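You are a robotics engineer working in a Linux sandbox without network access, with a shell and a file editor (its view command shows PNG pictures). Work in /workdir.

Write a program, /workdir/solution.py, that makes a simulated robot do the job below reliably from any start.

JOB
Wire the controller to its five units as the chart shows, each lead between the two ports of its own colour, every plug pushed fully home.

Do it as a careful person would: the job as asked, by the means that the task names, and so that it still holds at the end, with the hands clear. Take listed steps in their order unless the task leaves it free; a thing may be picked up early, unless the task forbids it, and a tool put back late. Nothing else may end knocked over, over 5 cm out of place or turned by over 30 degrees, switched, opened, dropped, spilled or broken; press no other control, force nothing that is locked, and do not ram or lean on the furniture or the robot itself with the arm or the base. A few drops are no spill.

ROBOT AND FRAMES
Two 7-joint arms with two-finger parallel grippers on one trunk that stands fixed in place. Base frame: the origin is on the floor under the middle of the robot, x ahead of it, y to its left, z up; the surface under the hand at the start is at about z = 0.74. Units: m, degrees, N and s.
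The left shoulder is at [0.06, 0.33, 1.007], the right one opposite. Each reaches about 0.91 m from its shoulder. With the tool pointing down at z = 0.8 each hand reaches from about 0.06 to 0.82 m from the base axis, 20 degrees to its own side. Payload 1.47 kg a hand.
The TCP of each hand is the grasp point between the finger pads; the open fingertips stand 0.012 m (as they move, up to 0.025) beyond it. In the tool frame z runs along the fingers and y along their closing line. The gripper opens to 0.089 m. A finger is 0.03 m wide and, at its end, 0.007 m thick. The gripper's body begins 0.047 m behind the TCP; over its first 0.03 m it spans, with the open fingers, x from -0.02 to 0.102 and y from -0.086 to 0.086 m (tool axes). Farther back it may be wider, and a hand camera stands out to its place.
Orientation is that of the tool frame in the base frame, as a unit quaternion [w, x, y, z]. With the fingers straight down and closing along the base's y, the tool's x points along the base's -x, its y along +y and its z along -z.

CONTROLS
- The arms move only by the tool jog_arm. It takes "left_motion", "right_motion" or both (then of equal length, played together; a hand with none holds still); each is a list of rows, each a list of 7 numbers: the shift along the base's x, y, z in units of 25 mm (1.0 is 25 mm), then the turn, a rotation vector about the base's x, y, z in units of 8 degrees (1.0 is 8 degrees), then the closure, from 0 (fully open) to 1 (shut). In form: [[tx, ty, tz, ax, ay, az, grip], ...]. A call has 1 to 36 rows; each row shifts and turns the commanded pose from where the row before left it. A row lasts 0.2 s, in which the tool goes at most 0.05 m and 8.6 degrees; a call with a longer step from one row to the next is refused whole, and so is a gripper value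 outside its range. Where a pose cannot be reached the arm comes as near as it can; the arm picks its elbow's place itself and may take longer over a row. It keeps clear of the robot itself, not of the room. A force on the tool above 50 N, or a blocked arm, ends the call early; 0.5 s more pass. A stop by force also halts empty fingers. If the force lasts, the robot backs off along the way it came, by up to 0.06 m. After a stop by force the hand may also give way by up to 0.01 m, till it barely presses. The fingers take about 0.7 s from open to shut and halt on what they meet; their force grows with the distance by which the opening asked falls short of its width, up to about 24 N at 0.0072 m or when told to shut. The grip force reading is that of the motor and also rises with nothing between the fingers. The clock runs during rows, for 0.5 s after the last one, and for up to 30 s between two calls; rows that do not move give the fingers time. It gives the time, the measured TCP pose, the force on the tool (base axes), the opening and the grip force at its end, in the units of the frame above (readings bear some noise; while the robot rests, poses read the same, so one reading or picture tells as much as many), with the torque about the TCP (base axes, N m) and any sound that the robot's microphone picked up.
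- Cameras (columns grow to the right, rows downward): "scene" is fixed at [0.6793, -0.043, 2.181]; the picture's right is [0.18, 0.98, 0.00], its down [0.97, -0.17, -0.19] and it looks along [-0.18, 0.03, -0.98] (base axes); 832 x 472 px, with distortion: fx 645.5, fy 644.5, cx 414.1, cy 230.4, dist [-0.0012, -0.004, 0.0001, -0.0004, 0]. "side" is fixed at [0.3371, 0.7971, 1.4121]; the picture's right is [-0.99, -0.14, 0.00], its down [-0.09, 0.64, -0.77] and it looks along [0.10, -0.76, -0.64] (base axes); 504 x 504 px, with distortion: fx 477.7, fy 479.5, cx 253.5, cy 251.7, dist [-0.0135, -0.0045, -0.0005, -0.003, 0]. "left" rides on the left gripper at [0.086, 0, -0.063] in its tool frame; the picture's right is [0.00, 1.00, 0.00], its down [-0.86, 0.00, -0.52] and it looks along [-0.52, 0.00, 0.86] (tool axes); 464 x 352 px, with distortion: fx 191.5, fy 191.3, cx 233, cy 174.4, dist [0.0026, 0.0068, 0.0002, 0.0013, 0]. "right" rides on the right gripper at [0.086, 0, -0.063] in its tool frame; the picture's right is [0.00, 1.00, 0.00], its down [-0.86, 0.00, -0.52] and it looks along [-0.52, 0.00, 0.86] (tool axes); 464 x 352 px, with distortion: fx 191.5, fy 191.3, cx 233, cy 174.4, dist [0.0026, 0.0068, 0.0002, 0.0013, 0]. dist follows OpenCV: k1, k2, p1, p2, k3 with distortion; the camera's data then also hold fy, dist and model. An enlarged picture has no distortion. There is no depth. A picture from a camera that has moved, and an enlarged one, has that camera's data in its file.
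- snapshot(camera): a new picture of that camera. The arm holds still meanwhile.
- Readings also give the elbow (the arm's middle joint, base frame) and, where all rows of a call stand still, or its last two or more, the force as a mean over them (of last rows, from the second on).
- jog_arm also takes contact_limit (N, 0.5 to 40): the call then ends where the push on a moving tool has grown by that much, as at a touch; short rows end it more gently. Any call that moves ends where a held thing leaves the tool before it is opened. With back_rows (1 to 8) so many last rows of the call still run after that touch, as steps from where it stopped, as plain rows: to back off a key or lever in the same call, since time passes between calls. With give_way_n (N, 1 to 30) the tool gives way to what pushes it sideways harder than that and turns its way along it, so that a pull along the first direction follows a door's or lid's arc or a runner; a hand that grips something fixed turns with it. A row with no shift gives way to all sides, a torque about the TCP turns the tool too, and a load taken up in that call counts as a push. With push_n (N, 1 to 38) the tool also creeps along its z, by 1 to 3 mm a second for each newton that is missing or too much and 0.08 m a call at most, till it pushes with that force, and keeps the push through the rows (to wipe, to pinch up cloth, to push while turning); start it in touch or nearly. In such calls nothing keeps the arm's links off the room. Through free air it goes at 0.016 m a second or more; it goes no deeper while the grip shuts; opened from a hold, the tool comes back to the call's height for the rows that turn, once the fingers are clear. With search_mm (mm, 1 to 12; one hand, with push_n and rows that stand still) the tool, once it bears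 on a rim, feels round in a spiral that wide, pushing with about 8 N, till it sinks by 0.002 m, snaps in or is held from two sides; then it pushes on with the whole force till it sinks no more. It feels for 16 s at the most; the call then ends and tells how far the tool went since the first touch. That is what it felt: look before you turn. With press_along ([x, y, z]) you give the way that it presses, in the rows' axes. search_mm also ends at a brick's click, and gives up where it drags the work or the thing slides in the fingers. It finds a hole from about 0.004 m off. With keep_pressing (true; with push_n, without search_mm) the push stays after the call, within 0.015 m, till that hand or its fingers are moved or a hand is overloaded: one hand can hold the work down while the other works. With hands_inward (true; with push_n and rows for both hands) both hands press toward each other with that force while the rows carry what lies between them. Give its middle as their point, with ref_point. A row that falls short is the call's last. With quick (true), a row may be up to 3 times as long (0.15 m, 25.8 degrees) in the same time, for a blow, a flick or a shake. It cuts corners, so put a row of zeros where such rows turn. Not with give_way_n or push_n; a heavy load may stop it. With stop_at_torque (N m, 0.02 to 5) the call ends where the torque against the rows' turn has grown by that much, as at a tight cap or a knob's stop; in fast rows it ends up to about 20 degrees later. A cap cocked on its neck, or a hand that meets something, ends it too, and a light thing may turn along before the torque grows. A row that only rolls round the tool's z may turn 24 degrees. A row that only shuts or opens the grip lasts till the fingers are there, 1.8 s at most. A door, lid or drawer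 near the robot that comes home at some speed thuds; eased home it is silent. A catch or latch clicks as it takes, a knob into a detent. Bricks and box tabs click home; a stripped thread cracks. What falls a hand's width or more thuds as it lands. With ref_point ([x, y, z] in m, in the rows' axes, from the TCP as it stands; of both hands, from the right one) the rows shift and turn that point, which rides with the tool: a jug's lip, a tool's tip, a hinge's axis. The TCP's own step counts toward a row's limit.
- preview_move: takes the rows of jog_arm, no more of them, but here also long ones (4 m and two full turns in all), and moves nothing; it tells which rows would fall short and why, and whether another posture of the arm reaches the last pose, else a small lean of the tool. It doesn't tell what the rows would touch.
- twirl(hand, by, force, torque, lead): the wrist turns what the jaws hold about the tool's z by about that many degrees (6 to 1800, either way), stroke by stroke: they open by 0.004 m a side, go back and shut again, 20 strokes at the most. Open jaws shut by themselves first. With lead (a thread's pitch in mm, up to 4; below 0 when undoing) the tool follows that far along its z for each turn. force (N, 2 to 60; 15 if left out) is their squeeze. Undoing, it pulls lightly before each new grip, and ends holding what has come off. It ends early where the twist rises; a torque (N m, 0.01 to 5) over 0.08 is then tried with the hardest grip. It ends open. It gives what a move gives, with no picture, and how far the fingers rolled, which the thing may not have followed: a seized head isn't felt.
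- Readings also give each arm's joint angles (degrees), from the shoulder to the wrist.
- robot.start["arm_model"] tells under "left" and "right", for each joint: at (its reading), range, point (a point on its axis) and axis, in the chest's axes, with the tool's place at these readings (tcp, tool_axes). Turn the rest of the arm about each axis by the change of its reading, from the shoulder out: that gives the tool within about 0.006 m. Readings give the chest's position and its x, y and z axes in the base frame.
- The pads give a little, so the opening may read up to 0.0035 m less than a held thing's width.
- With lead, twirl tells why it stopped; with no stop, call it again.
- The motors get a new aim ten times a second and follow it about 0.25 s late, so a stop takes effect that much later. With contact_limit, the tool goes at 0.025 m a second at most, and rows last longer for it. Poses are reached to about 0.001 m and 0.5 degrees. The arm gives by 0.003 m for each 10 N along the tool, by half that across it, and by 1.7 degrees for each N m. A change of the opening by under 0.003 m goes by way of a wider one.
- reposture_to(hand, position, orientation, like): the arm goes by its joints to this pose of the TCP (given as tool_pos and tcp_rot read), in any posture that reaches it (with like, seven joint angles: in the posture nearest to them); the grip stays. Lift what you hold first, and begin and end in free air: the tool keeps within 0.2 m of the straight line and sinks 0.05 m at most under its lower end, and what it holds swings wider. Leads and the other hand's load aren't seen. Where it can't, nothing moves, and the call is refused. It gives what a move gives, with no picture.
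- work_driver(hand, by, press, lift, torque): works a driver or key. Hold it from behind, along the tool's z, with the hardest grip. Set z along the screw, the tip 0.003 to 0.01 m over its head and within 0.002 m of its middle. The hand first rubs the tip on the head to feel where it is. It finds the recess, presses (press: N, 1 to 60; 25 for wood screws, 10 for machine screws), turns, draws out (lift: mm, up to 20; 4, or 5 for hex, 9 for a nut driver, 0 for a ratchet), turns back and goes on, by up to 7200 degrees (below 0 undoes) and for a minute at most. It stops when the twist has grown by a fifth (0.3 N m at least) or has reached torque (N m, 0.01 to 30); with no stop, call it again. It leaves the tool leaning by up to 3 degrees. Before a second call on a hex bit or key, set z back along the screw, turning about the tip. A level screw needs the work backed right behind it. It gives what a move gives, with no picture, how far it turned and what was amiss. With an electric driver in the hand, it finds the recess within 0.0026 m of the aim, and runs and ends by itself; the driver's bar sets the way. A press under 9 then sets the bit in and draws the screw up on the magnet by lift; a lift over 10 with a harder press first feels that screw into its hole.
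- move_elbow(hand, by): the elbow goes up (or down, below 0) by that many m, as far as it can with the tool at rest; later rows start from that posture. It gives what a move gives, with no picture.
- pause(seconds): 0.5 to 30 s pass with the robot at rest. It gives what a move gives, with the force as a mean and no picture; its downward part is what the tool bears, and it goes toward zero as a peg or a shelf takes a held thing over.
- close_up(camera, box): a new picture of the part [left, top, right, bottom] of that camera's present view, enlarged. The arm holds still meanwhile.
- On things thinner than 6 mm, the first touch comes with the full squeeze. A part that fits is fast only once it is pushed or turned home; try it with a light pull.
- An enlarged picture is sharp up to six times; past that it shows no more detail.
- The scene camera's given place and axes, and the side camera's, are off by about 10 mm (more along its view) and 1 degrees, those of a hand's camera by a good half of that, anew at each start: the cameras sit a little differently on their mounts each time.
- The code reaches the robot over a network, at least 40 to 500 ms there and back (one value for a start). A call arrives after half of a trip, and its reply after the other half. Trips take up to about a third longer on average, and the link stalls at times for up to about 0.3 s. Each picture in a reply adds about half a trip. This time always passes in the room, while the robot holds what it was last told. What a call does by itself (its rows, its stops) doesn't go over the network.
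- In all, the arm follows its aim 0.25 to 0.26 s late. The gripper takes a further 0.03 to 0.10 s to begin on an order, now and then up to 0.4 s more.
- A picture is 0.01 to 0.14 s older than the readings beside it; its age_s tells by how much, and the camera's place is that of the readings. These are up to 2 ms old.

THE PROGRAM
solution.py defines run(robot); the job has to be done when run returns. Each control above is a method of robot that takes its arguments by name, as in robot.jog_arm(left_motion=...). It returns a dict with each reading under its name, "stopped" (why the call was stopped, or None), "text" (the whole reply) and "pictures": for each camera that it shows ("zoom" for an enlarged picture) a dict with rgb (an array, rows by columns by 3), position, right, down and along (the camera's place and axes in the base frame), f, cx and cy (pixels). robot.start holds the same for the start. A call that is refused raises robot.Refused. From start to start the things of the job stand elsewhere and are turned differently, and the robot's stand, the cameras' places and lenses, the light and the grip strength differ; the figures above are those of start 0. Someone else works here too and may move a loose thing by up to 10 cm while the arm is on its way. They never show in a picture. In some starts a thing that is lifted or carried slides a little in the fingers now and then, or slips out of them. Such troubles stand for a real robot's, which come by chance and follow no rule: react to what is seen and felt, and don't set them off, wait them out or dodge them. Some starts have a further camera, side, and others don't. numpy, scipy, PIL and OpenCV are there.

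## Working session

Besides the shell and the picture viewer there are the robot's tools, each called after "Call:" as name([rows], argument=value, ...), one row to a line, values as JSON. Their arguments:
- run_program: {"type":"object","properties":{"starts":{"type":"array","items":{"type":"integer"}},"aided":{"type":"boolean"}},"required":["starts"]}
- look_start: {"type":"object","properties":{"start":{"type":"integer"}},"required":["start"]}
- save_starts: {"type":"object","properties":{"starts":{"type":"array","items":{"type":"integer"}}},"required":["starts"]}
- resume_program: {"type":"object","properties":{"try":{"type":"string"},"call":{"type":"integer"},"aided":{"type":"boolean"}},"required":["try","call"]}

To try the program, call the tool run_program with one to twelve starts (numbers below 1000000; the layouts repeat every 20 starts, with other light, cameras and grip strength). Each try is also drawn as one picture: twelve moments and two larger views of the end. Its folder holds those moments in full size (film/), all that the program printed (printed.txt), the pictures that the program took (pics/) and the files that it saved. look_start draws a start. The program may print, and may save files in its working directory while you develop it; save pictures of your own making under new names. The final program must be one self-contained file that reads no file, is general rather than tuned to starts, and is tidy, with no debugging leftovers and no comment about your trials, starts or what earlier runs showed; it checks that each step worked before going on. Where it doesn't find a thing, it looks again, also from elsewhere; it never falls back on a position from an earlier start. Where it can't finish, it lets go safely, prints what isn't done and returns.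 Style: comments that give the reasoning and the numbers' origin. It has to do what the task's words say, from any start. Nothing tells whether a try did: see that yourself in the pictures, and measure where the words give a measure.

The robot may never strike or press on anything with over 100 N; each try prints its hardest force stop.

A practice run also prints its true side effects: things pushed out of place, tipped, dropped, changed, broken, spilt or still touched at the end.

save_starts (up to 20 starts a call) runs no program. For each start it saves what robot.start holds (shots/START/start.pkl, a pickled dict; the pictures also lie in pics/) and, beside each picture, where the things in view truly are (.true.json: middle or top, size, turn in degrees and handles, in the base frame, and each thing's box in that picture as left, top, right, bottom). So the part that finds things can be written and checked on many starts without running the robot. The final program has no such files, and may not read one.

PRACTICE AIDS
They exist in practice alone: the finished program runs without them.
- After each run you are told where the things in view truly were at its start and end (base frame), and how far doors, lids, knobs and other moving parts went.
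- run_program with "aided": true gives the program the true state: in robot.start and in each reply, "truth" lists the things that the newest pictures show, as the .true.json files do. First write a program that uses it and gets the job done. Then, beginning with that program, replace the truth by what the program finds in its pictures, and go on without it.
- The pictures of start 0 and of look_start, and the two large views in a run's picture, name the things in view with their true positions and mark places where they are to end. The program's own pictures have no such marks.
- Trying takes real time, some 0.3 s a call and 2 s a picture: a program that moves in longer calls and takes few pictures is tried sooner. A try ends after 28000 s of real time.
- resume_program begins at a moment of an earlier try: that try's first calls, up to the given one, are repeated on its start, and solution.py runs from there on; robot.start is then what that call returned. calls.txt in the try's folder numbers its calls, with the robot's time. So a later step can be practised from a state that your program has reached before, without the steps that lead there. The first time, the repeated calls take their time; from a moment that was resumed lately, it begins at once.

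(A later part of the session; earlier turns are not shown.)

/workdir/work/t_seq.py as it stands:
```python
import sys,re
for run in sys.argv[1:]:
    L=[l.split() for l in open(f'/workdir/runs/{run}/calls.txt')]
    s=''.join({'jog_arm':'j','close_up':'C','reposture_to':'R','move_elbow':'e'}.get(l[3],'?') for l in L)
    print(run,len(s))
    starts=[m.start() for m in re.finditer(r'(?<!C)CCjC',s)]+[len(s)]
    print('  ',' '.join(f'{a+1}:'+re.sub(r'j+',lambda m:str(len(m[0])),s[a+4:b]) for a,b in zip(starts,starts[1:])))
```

```bash
cd /workdir; cp solution.py work/solution_024.py; diff work/solution_020.py solution.py | grep '^>' | tail -75; awk 'length>100' solution.py; grep -nE "truth|pickle|open\(" solution.py; python3 -m pyflakes solution.py 2>&1 | head -5
```

```text
>         self.heard_pop |= 'pop' in heard
>     stuck: bool = False          # something else is to be moved before it is tried again
> class Fit(NamedTuple):
>     score: float                 # how well a plug's whole outline lies on a picture's edges
>     rear: float                  # the same for its boot and the back of its body alone
>     centre: np.ndarray
>     axes: np.ndarray
> 
> 
>     """The pose whose outline lies best on a picture's edges.
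>         votes = contrast / (abs(contrast) + 0.6)
>         scores = votes.mean(1) - 0.002 * (tries ** 2).sum(1)
>     rear = votes[scores.argmax(), strokes[:, 0, 0] < 0.001 - BODY / 2].mean()
>     return Fit(scores.max(), rear, centre + axes @ shift, axes @ rotation)
> def same_place(first, second):
>     """Two looks at a plug that has not moved differ by much less than this."""
>     return np.linalg.norm(first.centre - second.centre) < 0.02
> 
> 
>     first[[plug.stuck for plug in plugs]] = np.inf
> HAND_ROOM = 0.075                # turned by 45 degrees, the gripper's body reaches this far ahead
>         half a degree, so it is believed only where it is clearly the better one. The plug's rear
>         must agree, since the edge of a hole beyond the plug can pass for its nose."""
>         better = free.score > 1.15 * expected.score and free.rear > 1.05 * expected.rear
>         fit = free if better else expected
>         if fit.score < FITTING_PLUG:
>         hold.centre, hold.axes = (fit.centre - hand.position) @ hand.axes, hand.axes.T @ fit.axes
>             score, _, centre, axes = max(fits, key=lambda fit: fit.score)
>     def descend(self, hand, position, axes):
>         """Lowers the open fingers to a pose and tells whether nothing was in their way."""
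>         for height, step in ((0.022, GENTLE), (0.0, CREEP)):
>             if not hand.move(position + height * UP, axes, step, contact_limit=6):
>                 hand.move(hand.position + 0.015 * UP, step=GENTLE)
>                 return False
>         hand.settle(position, axes)
>         return True
> 
>             if self.descend(hand, position, axes):
>     def tow(self, hand, leads, colour, plug):
>         """Draws a plug away from the boxes by its cable, which is taken as near to the plug as
>         the hand has room. The next look over the bench shows how it lies."""
>         lead = leads[colour]
>         way = 1 if plug is lead.plugs[0] else -1
>         # The first 20 mm are left out, so that the fingers miss the boot.
>         line, tangents = (values[lead.is_cable][::way][10:]
>                           for values in (lead.line, way * lead.tangents()))
>         lack = ramp(self.rig.depth(line), HAND_ROOM, 0)
>         for other in leads.keys() - {colour}:
>             lack += ramp(leads[other].clearance(line)[0], 0.025, 0)
>         k = np.argmin(lack + 0.002 * np.arange(len(line)))
>         axes = tool_axes(hand.nearest_heading(line[k], heading_of(-tangents[k])))
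>         hand.travel(at_height(line[k], LOOK_Z), axes)
>         hand.open_to(0.028)      # the traced line is true to some millimetres
>         if self.descend(hand, at_height(line[k], TABLE + FINGER_REACH + 0.001), axes):
>             hand.open_to(0.0)
>             hand.move(hand.position + 0.003 * UP, step=CREEP)
>             # The pull stays below the 10 N that would draw the other plug from its port.
>             hand.move(hand.position - 0.05 * ahead(self.rig.heading), step=CREEP, contact_limit=5)
>         self.release(hand)
> 
>     def move_plug(self, leads, hand, colour, plug, target):
>             if not hold and self.rig.depth(plug.centre) < HAND_ROOM:
>                 self.tow(hand, leads, colour, plug)
>         tries = sum(same_place(plug, old) for which, old in self.tries if which is hand)
>         for plug in (plug for lead in leads.values() for plug in lead.plugs):
>             # Six entries are three failures running. Moving another plug may make room.
>             plug.stuck = sum(same_place(plug, old) for _, old in self.tries[-6:]) == 6
>         raise Trouble('no lead that is left can be seen and taken')
>         self.tries = []
>             leads = self.find_leads()
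>             self.move_plug(leads, *self.next_move(leads))
>             if any(hand.heard_pop for hand in self.hands):
>                 self.check()
>         for hand in self.hands:
>             hand.heard_pop = False
python3.13: No module named pyflakes
```

Call:
run_program(starts=[200,201,202,203,204,205,206,207,208,209,213,215])

```text
start 200: the program ran to its end; ended at 1034 s after 561 calls; force stops 0; side effects: none; picture: runs/024_start200/film.png
truly, at the start (base frame, m): red lead middle [0.358, 0.167, 0.743]; red plug middle [0.502, 0.189, 0.748], turned -102.0 degrees; red plug middle [0.48, 0.087, 0.748], turned -102.0 degrees; blue lead middle [0.313, -0.017, 0.742]; blue plug middle [0.451, -0.002, 0.746], turned -106.0 degrees; blue plug middle [0.423, -0.102, 0.746], turned -106.0 degrees; yellow lead middle [0.477, 0.443, 0.743]; yellow plug middle [0.611, 0.407, 0.747], turned -127.0 degrees; yellow plug middle [0.548, 0.324, 0.747], turned -127.0 degrees; green lead middle [0.382, -0.38, 0.743]; green plug middle [0.482, -0.286, 0.746], turned -69.0 degrees; green plug middle [0.519, -0.383, 0.746], turned -69.0 degrees; grey lead middle [0.427, 0.038, 0.748]; grey plug middle [0.564, 0.033, 0.746], turned -117.0 degrees; grey plug middle [0.517, -0.059, 0.746], turned -117.0 degrees
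truly, at the end (base frame, m): red lead middle [0.482, 0.2, 0.759]; red plug middle [0.606, 0.315, 0.782], turned -90.0 degrees; red plug middle [0.606, 0.086, 0.782], turned -90.0 degrees; blue lead middle [0.475, 0.121, 0.76]; blue plug middle [0.598, 0.205, 0.782], turned -90.0 degrees; blue plug middle [0.598, 0.038, 0.782], turned -90.0 degrees; yellow lead middle [0.48, -0.116, 0.76]; yellow plug middle [0.598, -0.01, 0.782], turned -90.0 degrees; yellow plug middle [0.598, -0.225, 0.782], turned -90.0 degrees; green lead middle [0.485, -0.184, 0.763]; green plug middle [0.596, -0.058, 0.782], turned -90.0 degrees; green plug middle [0.596, -0.31, 0.782], turned -90.0 degrees; grey lead middle [0.495, -0.252, 0.761]; grey plug middle [0.596, -0.106, 0.782], turned -90.0 degrees; grey plug middle [0.596, -0.395, 0.782], turned -90.0 degrees
All five leads are plugged in.

start 201: the program ran to its end; ended at 1369 s after 747 calls; force stops 0; side effects: none; picture: runs/024_start201/film.png
truly, at the start (base frame, m): red lead middle [0.36, 0.145, 0.743]; red plug middle [0.493, 0.23, 0.748], turned -74.0 degrees; red plug middle [0.49, 0.128, 0.748], turned -70.0 degrees; blue lead middle [0.385, -0.039, 0.744]; blue plug middle [0.508, 0.015, 0.746], turned -97.0 degrees; blue plug middle [0.517, -0.096, 0.746], turned -88.0 degrees; yellow lead middle [0.315, 0.404, 0.742]; yellow plug middle [0.453, 0.409, 0.747], turned -110.0 degrees; yellow plug middle [0.417, 0.311, 0.747], turned -110.0 degrees; green lead middle [0.356, -0.134, 0.744]; green plug middle [0.494, -0.143, 0.746], turned -115.0 degrees; green plug middle [0.446, -0.236, 0.746], turned -118.0 degrees; grey lead middle [0.404, 0.035, 0.743]; grey plug middle [0.534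, 0.058, 0.746], turned -103.0 degrees; grey plug middle [0.521, -0.043, 0.746], turned -103.0 degrees
truly, at the end (base frame, m): red lead middle [0.482, 0.249, 0.759]; red plug middle [0.606, 0.365, 0.782], turned -90.0 degrees; red plug middle [0.606, 0.136, 0.782], turned -90.0 degrees; blue lead middle [0.475, 0.172, 0.76]; blue plug middle [0.598, 0.255, 0.782], turned -90.0 degrees; blue plug middle [0.598, 0.088, 0.782], turned -90.0 degrees; yellow lead middle [0.48, -0.066, 0.76]; yellow plug middle [0.598, 0.04, 0.782], turned -90.0 degrees; yellow plug middle [0.598, -0.175, 0.782], turned -90.0 degrees; green lead middle [0.486, -0.134, 0.759]; green plug middle [0.596, -0.008, 0.782], turned -90.0 degrees; green plug middle [0.596, -0.26, 0.782], turned -90.0 degrees; grey lead middle [0.493, -0.2, 0.764]; grey plug middle [0.596, -0.056, 0.782], turned -90.0 degrees; grey plug middle [0.596, -0.344, 0.782], turned -90.0 degrees
All five leads are plugged in.

start 202: the program ran to its end; ended at 955 s after 498 calls; force stops 0; side effects: none; picture: runs/024_start202/film.png
truly, at the start (base frame, m): red lead middle [0.419, 0.175, 0.743]; red plug middle [0.558, 0.222, 0.748], turned -92.0 degrees; red plug middle [0.554, 0.118, 0.748], turned -92.0 degrees; blue lead middle [0.377, -0.118, 0.743]; blue plug middle [0.517, -0.113, 0.746], turned -110.0 degrees; blue plug middle [0.481, -0.21, 0.746], turned -110.0 degrees; yellow lead middle [0.28, 0.261, 0.74]; yellow plug middle [0.418, 0.268, 0.747], turned -109.0 degrees; yellow plug middle [0.383, 0.169, 0.747], turned -109.0 degrees; green lead middle [0.4, -0.345, 0.743]; green plug middle [0.536, -0.334, 0.746], turned -108.0 degrees; green plug middle [0.504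, -0.433, 0.746], turned -108.0 degrees; grey lead middle [0.365, -0.002, 0.743]; grey plug middle [0.492, 0.045, 0.746], turned -92.0 degrees; grey plug middle [0.489, -0.059, 0.746], turned -92.0 degrees
truly, at the end (base frame, m): red lead middle [0.482, 0.201, 0.76]; red plug middle [0.606, 0.315, 0.782], turned -90.0 degrees; red plug middle [0.606, 0.086, 0.782], turned -90.0 degrees; blue lead middle [0.475, 0.12, 0.761]; blue plug middle [0.598, 0.205, 0.782], turned -90.0 degrees; blue plug middle [0.598, 0.038, 0.782], turned -90.0 degrees; yellow lead middle [0.48, -0.119, 0.76]; yellow plug middle [0.598, -0.01, 0.782], turned -90.0 degrees; yellow plug middle [0.598, -0.225, 0.782], turned -90.0 degrees; green lead middle [0.486, -0.184, 0.759]; green plug middle [0.596, -0.058, 0.782], turned -90.0 degrees; green plug middle [0.596, -0.31, 0.782], turned -90.0 degrees; grey lead middle [0.493, -0.25, 0.763]; grey plug middle [0.596, -0.106, 0.782], turned -90.0 degrees; grey plug middle [0.596, -0.395, 0.782], turned -90.0 degrees
All five leads are plugged in.

start 203: the program ran to its end; ended at 1611 s after 741 calls; force stops 0; side effects: none; picture: runs/024_start203/film.png
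truly, at the start (base frame, m): red lead middle [0.33, 0.107, 0.744]; red plug middle [0.476, 0.131, 0.748], turned -100.0 degrees; red plug middle [0.453, 0.03, 0.748], turned -103.0 degrees; blue lead middle [0.272, -0.17, 0.744]; blue plug middle [0.391, -0.1, 0.746], turned -83.0 degrees; blue plug middle [0.406, -0.204, 0.746], turned -82.0 degrees; yellow lead middle [0.3, 0.212, 0.743]; yellow plug middle [0.397, 0.318, 0.747], turned -63.0 degrees; yellow plug middle [0.431, 0.224, 0.747], turned -61.0 degrees; green lead middle [0.379, -0.308, 0.743]; green plug middle [0.493, -0.233, 0.746], turned -79.0 degrees; green plug middle [0.514, -0.335, 0.746], turned -79.0 degrees; grey lead middle [0.331, -0.126, 0.743]; grey plug middle [0.436, -0.039, 0.746], turned -73.0 degrees; grey plug middle [0.467, -0.139, 0.746], turned -73.0 degrees
truly, at the end (base frame, m): red lead middle [0.432, 0.15, 0.759]; red plug middle [0.556, 0.265, 0.782], turned -90.0 degrees; red plug middle [0.556, 0.036, 0.782], turned -90.0 degrees; blue lead middle [0.425, 0.07, 0.76]; blue plug middle [0.548, 0.155, 0.782], turned -90.0 degrees; blue plug middle [0.548, -0.012, 0.782], turned -90.0 degrees; yellow lead middle [0.43, -0.166, 0.759]; yellow plug middle [0.548, -0.06, 0.782], turned -90.0 degrees; yellow plug middle [0.548, -0.275, 0.782], turned -90.0 degrees; green lead middle [0.436, -0.233, 0.76]; green plug middle [0.546, -0.108, 0.782], turned -90.0 degrees; green plug middle [0.546, -0.359, 0.783], turned -91.0 degrees; grey lead middle [0.443, -0.299, 0.764]; grey plug middle [0.546, -0.156, 0.782], turned -90.0 degrees; grey plug middle [0.546, -0.445, 0.782], turned -90.0 degrees
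Setback: the yellow plug sits too badly in the fingers.
Setback: the right hand was stopped: stopped in row 6 (right hand): the held thing left the tool; the commanded pose is now the measured one.
All five leads are plugged in.

start 204: the program ran to its end; ended at 1525 s after 847 calls; force stops 0; side effects: none; picture: runs/024_start204/film.png
truly, at the start (base frame, m): red lead middle [0.456, 0.282, 0.744]; red plug middle [0.602, 0.266, 0.748], turned -115.0 degrees; red plug middle [0.554, 0.175, 0.748], turned -117.0 degrees; blue lead middle [0.383, 0.018, 0.743]; blue plug middle [0.521, 0.006, 0.746], turned -114.0 degrees; blue plug middle [0.48, -0.075, 0.746], turned -111.0 degrees; yellow lead middle [0.469, 0.375, 0.743]; yellow plug middle [0.596, 0.437, 0.747], turned -83.0 degrees; yellow plug middle [0.596, 0.336, 0.747], turned -86.0 degrees; green lead middle [0.445, -0.375, 0.743]; green plug middle [0.54, -0.276, 0.746], turned -66.0 degrees; green plug middle [0.582, -0.372, 0.746], turned -66.0 degrees; grey lead middle [0.444, 0.014, 0.743]; grey plug middle [0.568, 0.068, 0.746], turned -95.0 degrees; grey plug middle [0.571, -0.037, 0.746], turned -90.0 degrees
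truly, at the end (base frame, m): red lead middle [0.532, 0.25, 0.759]; red plug middle [0.656, 0.365, 0.782], turned -90.0 degrees; red plug middle [0.656, 0.136, 0.782], turned -90.0 degrees; blue lead middle [0.525, 0.169, 0.76]; blue plug middle [0.648, 0.255, 0.782], turned -90.0 degrees; blue plug middle [0.648, 0.088, 0.782], turned -90.0 degrees; yellow lead middle [0.53, -0.069, 0.76]; yellow plug middle [0.648, 0.04, 0.782], turned -90.0 degrees; yellow plug middle [0.648, -0.175, 0.782], turned -90.0 degrees; green lead middle [0.536, -0.134, 0.759]; green plug middle [0.646, -0.008, 0.782], turned -90.0 degrees; green plug middle [0.646, -0.26, 0.782], turned -90.0 degrees; grey lead middle [0.543, -0.2, 0.763]; grey plug middle [0.646, -0.056, 0.782], turned -90.0 degrees; grey plug middle [0.646, -0.345, 0.782], turned -90.0 degrees
Setback: the grey plug sits too badly in the fingers.
Setback: the left hand was stopped: stopped in row 11 (left hand): the held thing left the tool; the commanded pose is now the measured one.
Setback: the yellow plug sits too badly in the fingers.
All five leads are plugged in.

start 205: the program ran to its end; ended at 1091 s after 582 calls; force stops 0; side effects: none; picture: runs/024_start205/film.png
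truly, at the start (base frame, m): red lead middle [0.354, 0.094, 0.743]; red plug middle [0.494, 0.133, 0.748], turned -95.0 degrees; red plug middle [0.485, 0.03, 0.748], turned -96.0 degrees; blue lead middle [0.407, -0.179, 0.743]; blue plug middle [0.546, -0.169, 0.746], turned -108.0 degrees; blue plug middle [0.514, -0.268, 0.746], turned -108.0 degrees; yellow lead middle [0.439, 0.24, 0.743]; yellow plug middle [0.564, 0.297, 0.747], turned -88.0 degrees; yellow plug middle [0.568, 0.193, 0.747], turned -88.0 degrees; green lead middle [0.393, -0.434, 0.743]; green plug middle [0.522, -0.388, 0.746], turned -93.0 degrees; green plug middle [0.516, -0.492, 0.746], turned -93.0 degrees; grey lead middle [0.429, -0.017, 0.743]; grey plug middle [0.528, 0.076, 0.746], turned -69.0 degrees; grey plug middle [0.565, -0.021, 0.746], turned -69.0 degrees
truly, at the end (base frame, m): red lead middle [0.482, 0.151, 0.759]; red plug middle [0.606, 0.265, 0.782], turned -90.0 degrees; red plug middle [0.606, 0.036, 0.782], turned -90.0 degrees; blue lead middle [0.475, 0.07, 0.761]; blue plug middle [0.598, 0.155, 0.782], turned -90.0 degrees; blue plug middle [0.598, -0.012, 0.782], turned -90.0 degrees; yellow lead middle [0.48, -0.166, 0.76]; yellow plug middle [0.598, -0.06, 0.782], turned -90.0 degrees; yellow plug middle [0.598, -0.275, 0.782], turned -90.0 degrees; green lead middle [0.486, -0.234, 0.76]; green plug middle [0.596, -0.108, 0.782], turned -90.0 degrees; green plug middle [0.596, -0.36, 0.782], turned -90.0 degrees; grey lead middle [0.493, -0.299, 0.764]; grey plug middle [0.596, -0.156, 0.782], turned -90.0 degrees; grey plug middle [0.596, -0.445, 0.782], turned -90.0 degrees
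All five leads are plugged in.

start 206: the program ran to its end; ended at 1063 s after 547 calls; force stops 0; side effects: none; picture: runs/024_start206/film.png
truly, at the start (base frame, m): red lead middle [0.388, 0.156, 0.743]; red plug middle [0.521, 0.209, 0.748], turned -90.0 degrees; red plug middle [0.528, 0.108, 0.748], turned -90.0 degrees; blue lead middle [0.332, -0.153, 0.743]; blue plug middle [0.469, -0.128, 0.746], turned -102.0 degrees; blue plug middle [0.448, -0.23, 0.746], turned -102.0 degrees; yellow lead middle [0.367, 0.298, 0.743]; yellow plug middle [0.503, 0.353, 0.747], turned -80.0 degrees; yellow plug middle [0.488, 0.252, 0.747], turned -88.0 degrees; green lead middle [0.311, -0.325, 0.742]; green plug middle [0.434, -0.266, 0.746], turned -87.0 degrees; green plug middle [0.44, -0.369, 0.746], turned -87.0 degrees; grey lead middle [0.39, -0.061, 0.743]; grey plug middle [0.477, 0.022, 0.746], turned -56.0 degrees; grey plug middle [0.536, -0.065, 0.746], turned -56.0 degrees
truly, at the end (base frame, m): red lead middle [0.482, 0.202, 0.759]; red plug middle [0.606, 0.315, 0.782], turned -90.0 degrees; red plug middle [0.606, 0.086, 0.782], turned -90.0 degrees; blue lead middle [0.475, 0.123, 0.76]; blue plug middle [0.598, 0.205, 0.782], turned -90.0 degrees; blue plug middle [0.598, 0.038, 0.782], turned -90.0 degrees; yellow lead middle [0.48, -0.118, 0.76]; yellow plug middle [0.598, -0.01, 0.782], turned -90.0 degrees; yellow plug middle [0.598, -0.225, 0.782], turned -90.0 degrees; green lead middle [0.486, -0.184, 0.759]; green plug middle [0.596, -0.058, 0.782], turned -90.0 degrees; green plug middle [0.596, -0.31, 0.782], turned -90.0 degrees; grey lead middle [0.495, -0.242, 0.763]; grey plug middle [0.596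, -0.106, 0.782], turned -90.0 degrees; grey plug middle [0.596, -0.395, 0.782], turned -90.0 degrees
All five leads are plugged in.

start 207: the program ran to its end; ended at 1435 s after 778 calls; force stops 1, the hardest at 50 N; side effects: none; picture: runs/024_start207/film.png
truly, at the start (base frame, m): red lead middle [0.304, 0.179, 0.743]; red plug middle [0.45, 0.184, 0.748], turned -109.0 degrees; red plug middle [0.416, 0.086, 0.748], turned -109.0 degrees; blue lead middle [0.31, -0.19, 0.743]; blue plug middle [0.445, -0.152, 0.746], turned -97.0 degrees; blue plug middle [0.427, -0.272, 0.746], turned -100.0 degrees; yellow lead middle [0.309, 0.328, 0.743]; yellow plug middle [0.444, 0.358, 0.747], turned -100.0 degrees; yellow plug middle [0.426, 0.255, 0.747], turned -100.0 degrees; green lead middle [0.321, -0.31, 0.744]; green plug middle [0.414, -0.208, 0.746], turned -68.0 degrees; green plug middle [0.459, -0.313, 0.746], turned -70.0 degrees; grey lead middle [0.382, -0.029, 0.743]; grey plug middle [0.502, 0.036, 0.746], turned -84.0 degrees; grey plug middle [0.513, -0.068, 0.746], turned -84.0 degrees
truly, at the end (base frame, m): red lead middle [0.432, 0.201, 0.759]; red plug middle [0.556, 0.315, 0.782], turned -90.0 degrees; red plug middle [0.556, 0.086, 0.782], turned -90.0 degrees; blue lead middle [0.425, 0.123, 0.76]; blue plug middle [0.548, 0.205, 0.782], turned -90.0 degrees; blue plug middle [0.548, 0.038, 0.782], turned -90.0 degrees; yellow lead middle [0.43, -0.112, 0.76]; yellow plug middle [0.548, -0.01, 0.782], turned -90.0 degrees; yellow plug middle [0.548, -0.225, 0.782], turned -90.0 degrees; green lead middle [0.44, -0.182, 0.761]; green plug middle [0.546, -0.058, 0.782], turned -90.0 degrees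; green plug middle [0.546, -0.31, 0.782], turned -90.0 degrees; grey lead middle [0.444, -0.25, 0.76]; grey plug middle [0.546, -0.106, 0.782], turned -90.0 degrees; grey plug middle [0.546, -0.395, 0.782], turned -90.0 degrees
Setback: the hand could not get down to the green plug.
Setback: the hand could not get down to the green plug.
Setback: the hand could not get down to the green plug.
Setback: a plug slipped out of the fingers.
Setback: the hand could not get down to the green plug.
Setback: the green plug sits too badly in the fingers.
All five leads are plugged in.

start 208: the program ran to its end; ended at 1171 s after 567 calls; force stops 0; side effects: none; picture: runs/024_start208/film.png
truly, at the start (base frame, m): red lead middle [0.454, 0.189, 0.743]; red plug middle [0.595, 0.227, 0.748], turned -96.0 degrees; red plug middle [0.585, 0.124, 0.748], turned -96.0 degrees; blue lead middle [0.415, -0.128, 0.743]; blue plug middle [0.544, -0.075, 0.746], turned -90.0 degrees; blue plug middle [0.544, -0.179, 0.746], turned -90.0 degrees; yellow lead middle [0.491, 0.356, 0.743]; yellow plug middle [0.619, 0.408, 0.747], turned -90.0 degrees; yellow plug middle [0.619, 0.304, 0.747], turned -90.0 degrees; green lead middle [0.345, -0.173, 0.743]; green plug middle [0.469, -0.114, 0.746], turned -85.0 degrees; green plug middle [0.472, -0.217, 0.746], turned -88.0 degrees; grey lead middle [0.43, 0.057, 0.743]; grey plug middle [0.567, 0.067, 0.746], turned -109.0 degrees; grey plug middle [0.534, -0.032, 0.746], turned -109.0 degrees
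truly, at the end (base frame, m): red lead middle [0.532, 0.251, 0.759]; red plug middle [0.656, 0.365, 0.782], turned -90.0 degrees; red plug middle [0.656, 0.136, 0.782], turned -90.0 degrees; blue lead middle [0.525, 0.173, 0.761]; blue plug middle [0.648, 0.255, 0.782], turned -90.0 degrees; blue plug middle [0.648, 0.088, 0.782], turned -90.0 degrees; yellow lead middle [0.53, -0.067, 0.76]; yellow plug middle [0.648, 0.04, 0.782], turned -90.0 degrees; yellow plug middle [0.648, -0.175, 0.782], turned -90.0 degrees; green lead middle [0.536, -0.135, 0.76]; green plug middle [0.646, -0.008, 0.782], turned -90.0 degrees; green plug middle [0.646, -0.26, 0.782], turned -90.0 degrees; grey lead middle [0.544, -0.2, 0.76]; grey plug middle [0.646, -0.056, 0.782], turned -90.0 degrees; grey plug middle [0.646, -0.345, 0.782], turned -90.0 degrees
All five leads are plugged in.

start 209: the program ran to its end; ended at 1232 s after 603 calls; force stops 0; side effects: none; picture: runs/024_start209/film.png
truly, at the start (base frame, m): red lead middle [0.34, 0.149, 0.743]; red plug middle [0.483, 0.178, 0.748], turned -100.0 degrees; red plug middle [0.466, 0.075, 0.748], turned -99.0 degrees; blue lead middle [0.325, -0.184, 0.743]; blue plug middle [0.459, -0.146, 0.746], turned -96.0 degrees; blue plug middle [0.448, -0.25, 0.746], turned -96.0 degrees; yellow lead middle [0.37, 0.238, 0.744]; yellow plug middle [0.46, 0.343, 0.747], turned -62.0 degrees; yellow plug middle [0.508, 0.251, 0.747], turned -63.0 degrees; green lead middle [0.352, -0.342, 0.743]; green plug middle [0.482, -0.298, 0.746], turned -94.0 degrees; green plug middle [0.475, -0.402, 0.746], turned -94.0 degrees; grey lead middle [0.316, 0.002, 0.743]; grey plug middle [0.452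, 0.005, 0.746], turned -111.0 degrees; grey plug middle [0.415, -0.092, 0.746], turned -111.0 degrees
truly, at the end (base frame, m): red lead middle [0.432, 0.2, 0.759]; red plug middle [0.556, 0.315, 0.782], turned -90.0 degrees; red plug middle [0.556, 0.086, 0.782], turned -90.0 degrees; blue lead middle [0.425, 0.123, 0.76]; blue plug middle [0.548, 0.205, 0.782], turned -90.0 degrees; blue plug middle [0.548, 0.038, 0.782], turned -90.0 degrees; yellow lead middle [0.43, -0.117, 0.759]; yellow plug middle [0.548, -0.01, 0.782], turned -90.0 degrees; yellow plug middle [0.548, -0.225, 0.782], turned -90.0 degrees; green lead middle [0.435, -0.184, 0.761]; green plug middle [0.546, -0.058, 0.782], turned -90.0 degrees; green plug middle [0.546, -0.31, 0.782], turned -90.0 degrees; grey lead middle [0.443, -0.25, 0.763]; grey plug middle [0.546, -0.106, 0.782], turned -90.0 degrees; grey plug middle [0.546, -0.395, 0.782], turned -90.0 degrees
All five leads are plugged in.

start 213: the program ran to its end; ended at 1197 s after 669 calls; force stops 0; side effects: none; picture: runs/024_start213/film.png
truly, at the start (base frame, m): red lead middle [0.381, 0.244, 0.744]; red plug middle [0.531, 0.222, 0.748], turned -115.0 degrees; red plug middle [0.471, 0.136, 0.748], turned -119.0 degrees; blue lead middle [0.388, -0.1, 0.743]; blue plug middle [0.526, -0.126, 0.747], turned -118.0 degrees; blue plug middle [0.468, -0.212, 0.746], turned -123.0 degrees; yellow lead middle [0.383, 0.3, 0.744]; yellow plug middle [0.482, 0.396, 0.747], turned -68.0 degrees; yellow plug middle [0.521, 0.298, 0.747], turned -69.0 degrees; green lead middle [0.409, -0.459, 0.743]; green plug middle [0.5, -0.357, 0.746], turned -64.0 degrees; green plug middle [0.545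, -0.451, 0.746], turned -64.0 degrees; grey lead middle [0.407, -0.068, 0.744]; grey plug middle [0.476, 0.053, 0.746], turned -51.0 degrees; grey plug middle [0.536, -0.03, 0.746], turned -53.0 degrees
truly, at the end (base frame, m): red lead middle [0.481, 0.2, 0.761]; red plug middle [0.606, 0.315, 0.782], turned -90.0 degrees; red plug middle [0.606, 0.086, 0.782], turned -90.0 degrees; blue lead middle [0.475, 0.123, 0.76]; blue plug middle [0.598, 0.205, 0.782], turned -90.0 degrees; blue plug middle [0.598, 0.038, 0.782], turned -90.0 degrees; yellow lead middle [0.48, -0.117, 0.759]; yellow plug middle [0.598, -0.01, 0.782], turned -90.0 degrees; yellow plug middle [0.598, -0.225, 0.782], turned -90.0 degrees; green lead middle [0.485, -0.183, 0.76]; green plug middle [0.596, -0.058, 0.782], turned -90.0 degrees; green plug middle [0.596, -0.31, 0.782], turned -90.0 degrees; grey lead middle [0.493, -0.25, 0.763]; grey plug middle [0.596, -0.106, 0.782], turned -90.0 degrees; grey plug middle [0.596, -0.395, 0.782], turned -90.0 degrees
Setback: the right hand was stopped: stopped in row 6 (right hand): the held thing left the tool; the commanded pose is now the measured one.
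All five leads are plugged in.

start 215: the program ran to its end; ended at 1048 s after 589 calls; force stops 0; side effects: none; picture: runs/024_start215/film.png
truly, at the start (base frame, m): red lead middle [0.356, 0.089, 0.743]; red plug middle [0.456, 0.195, 0.748], turned -64.0 degrees; red plug middle [0.501, 0.102, 0.748], turned -64.0 degrees; blue lead middle [0.325, -0.146, 0.743]; blue plug middle [0.458, -0.109, 0.746], turned -103.0 degrees; blue plug middle [0.447, -0.214, 0.747], turned -95.0 degrees; yellow lead middle [0.39, 0.418, 0.743]; yellow plug middle [0.526, 0.395, 0.747], turned -122.0 degrees; yellow plug middle [0.471, 0.306, 0.747], turned -122.0 degrees; green lead middle [0.426, -0.237, 0.743]; green plug middle [0.561, -0.26, 0.746], turned -122.0 degrees; green plug middle [0.506, -0.348, 0.746], turned -122.0 degrees; grey lead middle [0.429, -0.082, 0.743]; grey plug middle [0.565, -0.074, 0.746], turned -108.0 degrees; grey plug middle [0.531, -0.172, 0.746], turned -108.0 degrees
truly, at the end (base frame, m): red lead middle [0.482, 0.2, 0.759]; red plug middle [0.606, 0.315, 0.782], turned -90.0 degrees; red plug middle [0.606, 0.086, 0.782], turned -90.0 degrees; blue lead middle [0.475, 0.123, 0.76]; blue plug middle [0.598, 0.205, 0.782], turned -90.0 degrees; blue plug middle [0.598, 0.038, 0.782], turned -90.0 degrees; yellow lead middle [0.48, -0.118, 0.76]; yellow plug middle [0.598, -0.009, 0.782], turned -90.0 degrees; yellow plug middle [0.598, -0.225, 0.782], turned -90.0 degrees; green lead middle [0.486, -0.184, 0.759]; green plug middle [0.596, -0.058, 0.782], turned -90.0 degrees; green plug middle [0.596, -0.31, 0.782], turned -90.0 degrees; grey lead middle [0.493, -0.25, 0.763]; grey plug middle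 [0.596, -0.106, 0.782], turned -90.0 degrees; grey plug middle [0.596, -0.395, 0.782], turned -90.0 degrees
All five leads are plugged in.
```

```bash
cd /workdir && ls && ls work | head -100 && wc -l solution.py && cmp solution.py work/solution_024.py && python3 work/t_seq.py 024_start207 | head -200
```

```text
pics
runs
shots
solution.py
src
start0
work
a.png
b.png
ba1.py
base.py
build.py
calls.py
col.py
dev.py
e1.py
e10.py
e11.py
e12.py
e13.py
e2.py
e3.py
e4.py
e5.py
e6.py
e7.py
e8.py
e9.py
exam.pkl
fit.py
ik.py
lib.py
m.png
mkresume.py
mont.py
off.py
p1.py
p2.py
p3.py
pics.py
rect.py
replay.py
resume.py
scenes0.png
scenes1.png
scenes2.png
scenes3.png
scenes4.png
solution_020.py
solution_024.py
src_012
src_014
src_016
src_017
src_018
src_019
src_020
src_023
sub.py
summ.py
t_24.py
t_cock.py
t_final.py
t_first.py
t_fit.py
t_fit2.py
t_fit3.py
t_fit4.py
t_fit5.py
t_geo.py
t_hook.py
t_ih.py
t_j4.py
t_jump.py
t_leads.py
t_over.py
t_pick.py
t_plan.py
t_post.py
t_prof.py
t_refit.py
t_refit2.py
t_refit3.py
t_refit4.py
t_refit5.py
t_refit6.py
t_search.py
t_seq.py
t_slip.py
t_snap.py
t_tip.py
1700 solution.py
024_start207 778
   56:1C1C7C7 79:1C5C7R 99:1C5C7 118:1C7C7 139:1 144:4C7 160:1C4C3C5C1 182:1C4C3C6C1 205:1 210:4C7 226:2C4C7 245:2C4C7 264:2C5C3C5C1R 289:1C4C3C5C1 311:1 316:4C3C5C1R 337:2C7C3C6C1 364:1 369:4C7R 386:1C6C3C6C1 411:1C12 429:C1C1C12 450:C1C1C12 471:C1C1C8C7 496:1C5C7 515:C1C5C3C6C1 540:2C5C3C5C1R 565:1C4C6C1C1C1C7C4C1C1C1C1C1C2C1C1C1C1C1 624:CC2C24R 658:CC1C10C3C7C1C1 692:CC2C5C3C6C1R 720:1C4C3C6C4C1C1C1C1C1C4C4C2C1C1C1C3
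```

```bash
cd /workdir && ls runs/024_start207 && cat runs/024_start207/printed.txt | head -80 && cat work/t_over.py && cat work/t_final.py && grep -n -i "force\|stop" runs/024_start207/calls.txt | head -20
```

```text
calls.txt
film
film.png
pics
printed.txt
solution.py
Setback: the hand could not get down to the green plug.
Setback: the hand could not get down to the green plug.
Setback: the hand could not get down to the green plug.
Setback: a plug slipped out of the fingers.
Setback: the hand could not get down to the green plug.
Setback: the green plug sits too badly in the fingers.
All five leads are plugged in.
import glob,cv2,numpy as np,json,sys
run='/workdir/runs/'+sys.argv[1]; a,b=int(sys.argv[2]),int(sys.argv[3]); mode=sys.argv[4] if len(sys.argv)>4 else 'all'
L=[l.split() for l in open(run+'/calls.txt')]
cs=[int(l[0]) for l in L if l[3]=='close_up']
fs=sorted(glob.glob(run+'/pics/*zoom.png'),key=lambda f:int(f.split('/')[-1].split('_')[0]))
ims=[]
for c,f in zip(cs,fs):
    if not a<=c<=b: continue
    j=json.load(open(f[:-3]+'json')); z=j['position'][2]; y=j['position'][1]
    hi=z>1.1
    if hi and j['f']>450: continue
    if mode=='L' and not(hi and y>0.2): continue
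    if mode=='R' and not(hi and y<-0.2): continue
    if mode=='M' and not(hi and abs(y)<0.2): continue
    if mode=='near' and hi: continue
    i=cv2.resize(cv2.imread(f),(400,304),interpolation=cv2.INTER_AREA); i=np.uint8(255*(i/255)**0.7); i=np.ascontiguousarray(i[::-1,::-1]); cv2.putText(i,f'{c} z{z:.2f}',(3,14),0,0.5,(255,255,255),1); ims.append(i)
print(len(ims))
ims=ims[-20:]
while len(ims)%4: ims.append(ims[0]*0)
cv2.imwrite('/workdir/work/m.png',np.vstack([np.hstack(ims[k:k+4]) for k in range(0,len(ims),4)]))
import sys,glob,cv2,numpy as np
rows=[]
for run in sys.argv[1:]:
    fs=sorted(glob.glob(f'/workdir/runs/{run}/pics/*zoom.*g'),key=lambda f:int(f.split('/')[-1].split('_')[0]))[-10:]
    ims=[cv2.imread(f) for f in fs]
    ims=[cv2.resize(i[:, i.shape[1]//4:-i.shape[1]//4],(160,243),interpolation=cv2.INTER_AREA) for i in ims]
    row=np.hstack(ims[::-1]); cv2.putText(row,run,(3,14),0,0.5,(255,255,255),1); rows.append(row)
cv2.imwrite('/workdir/work/m.png',np.vstack(rows))
```

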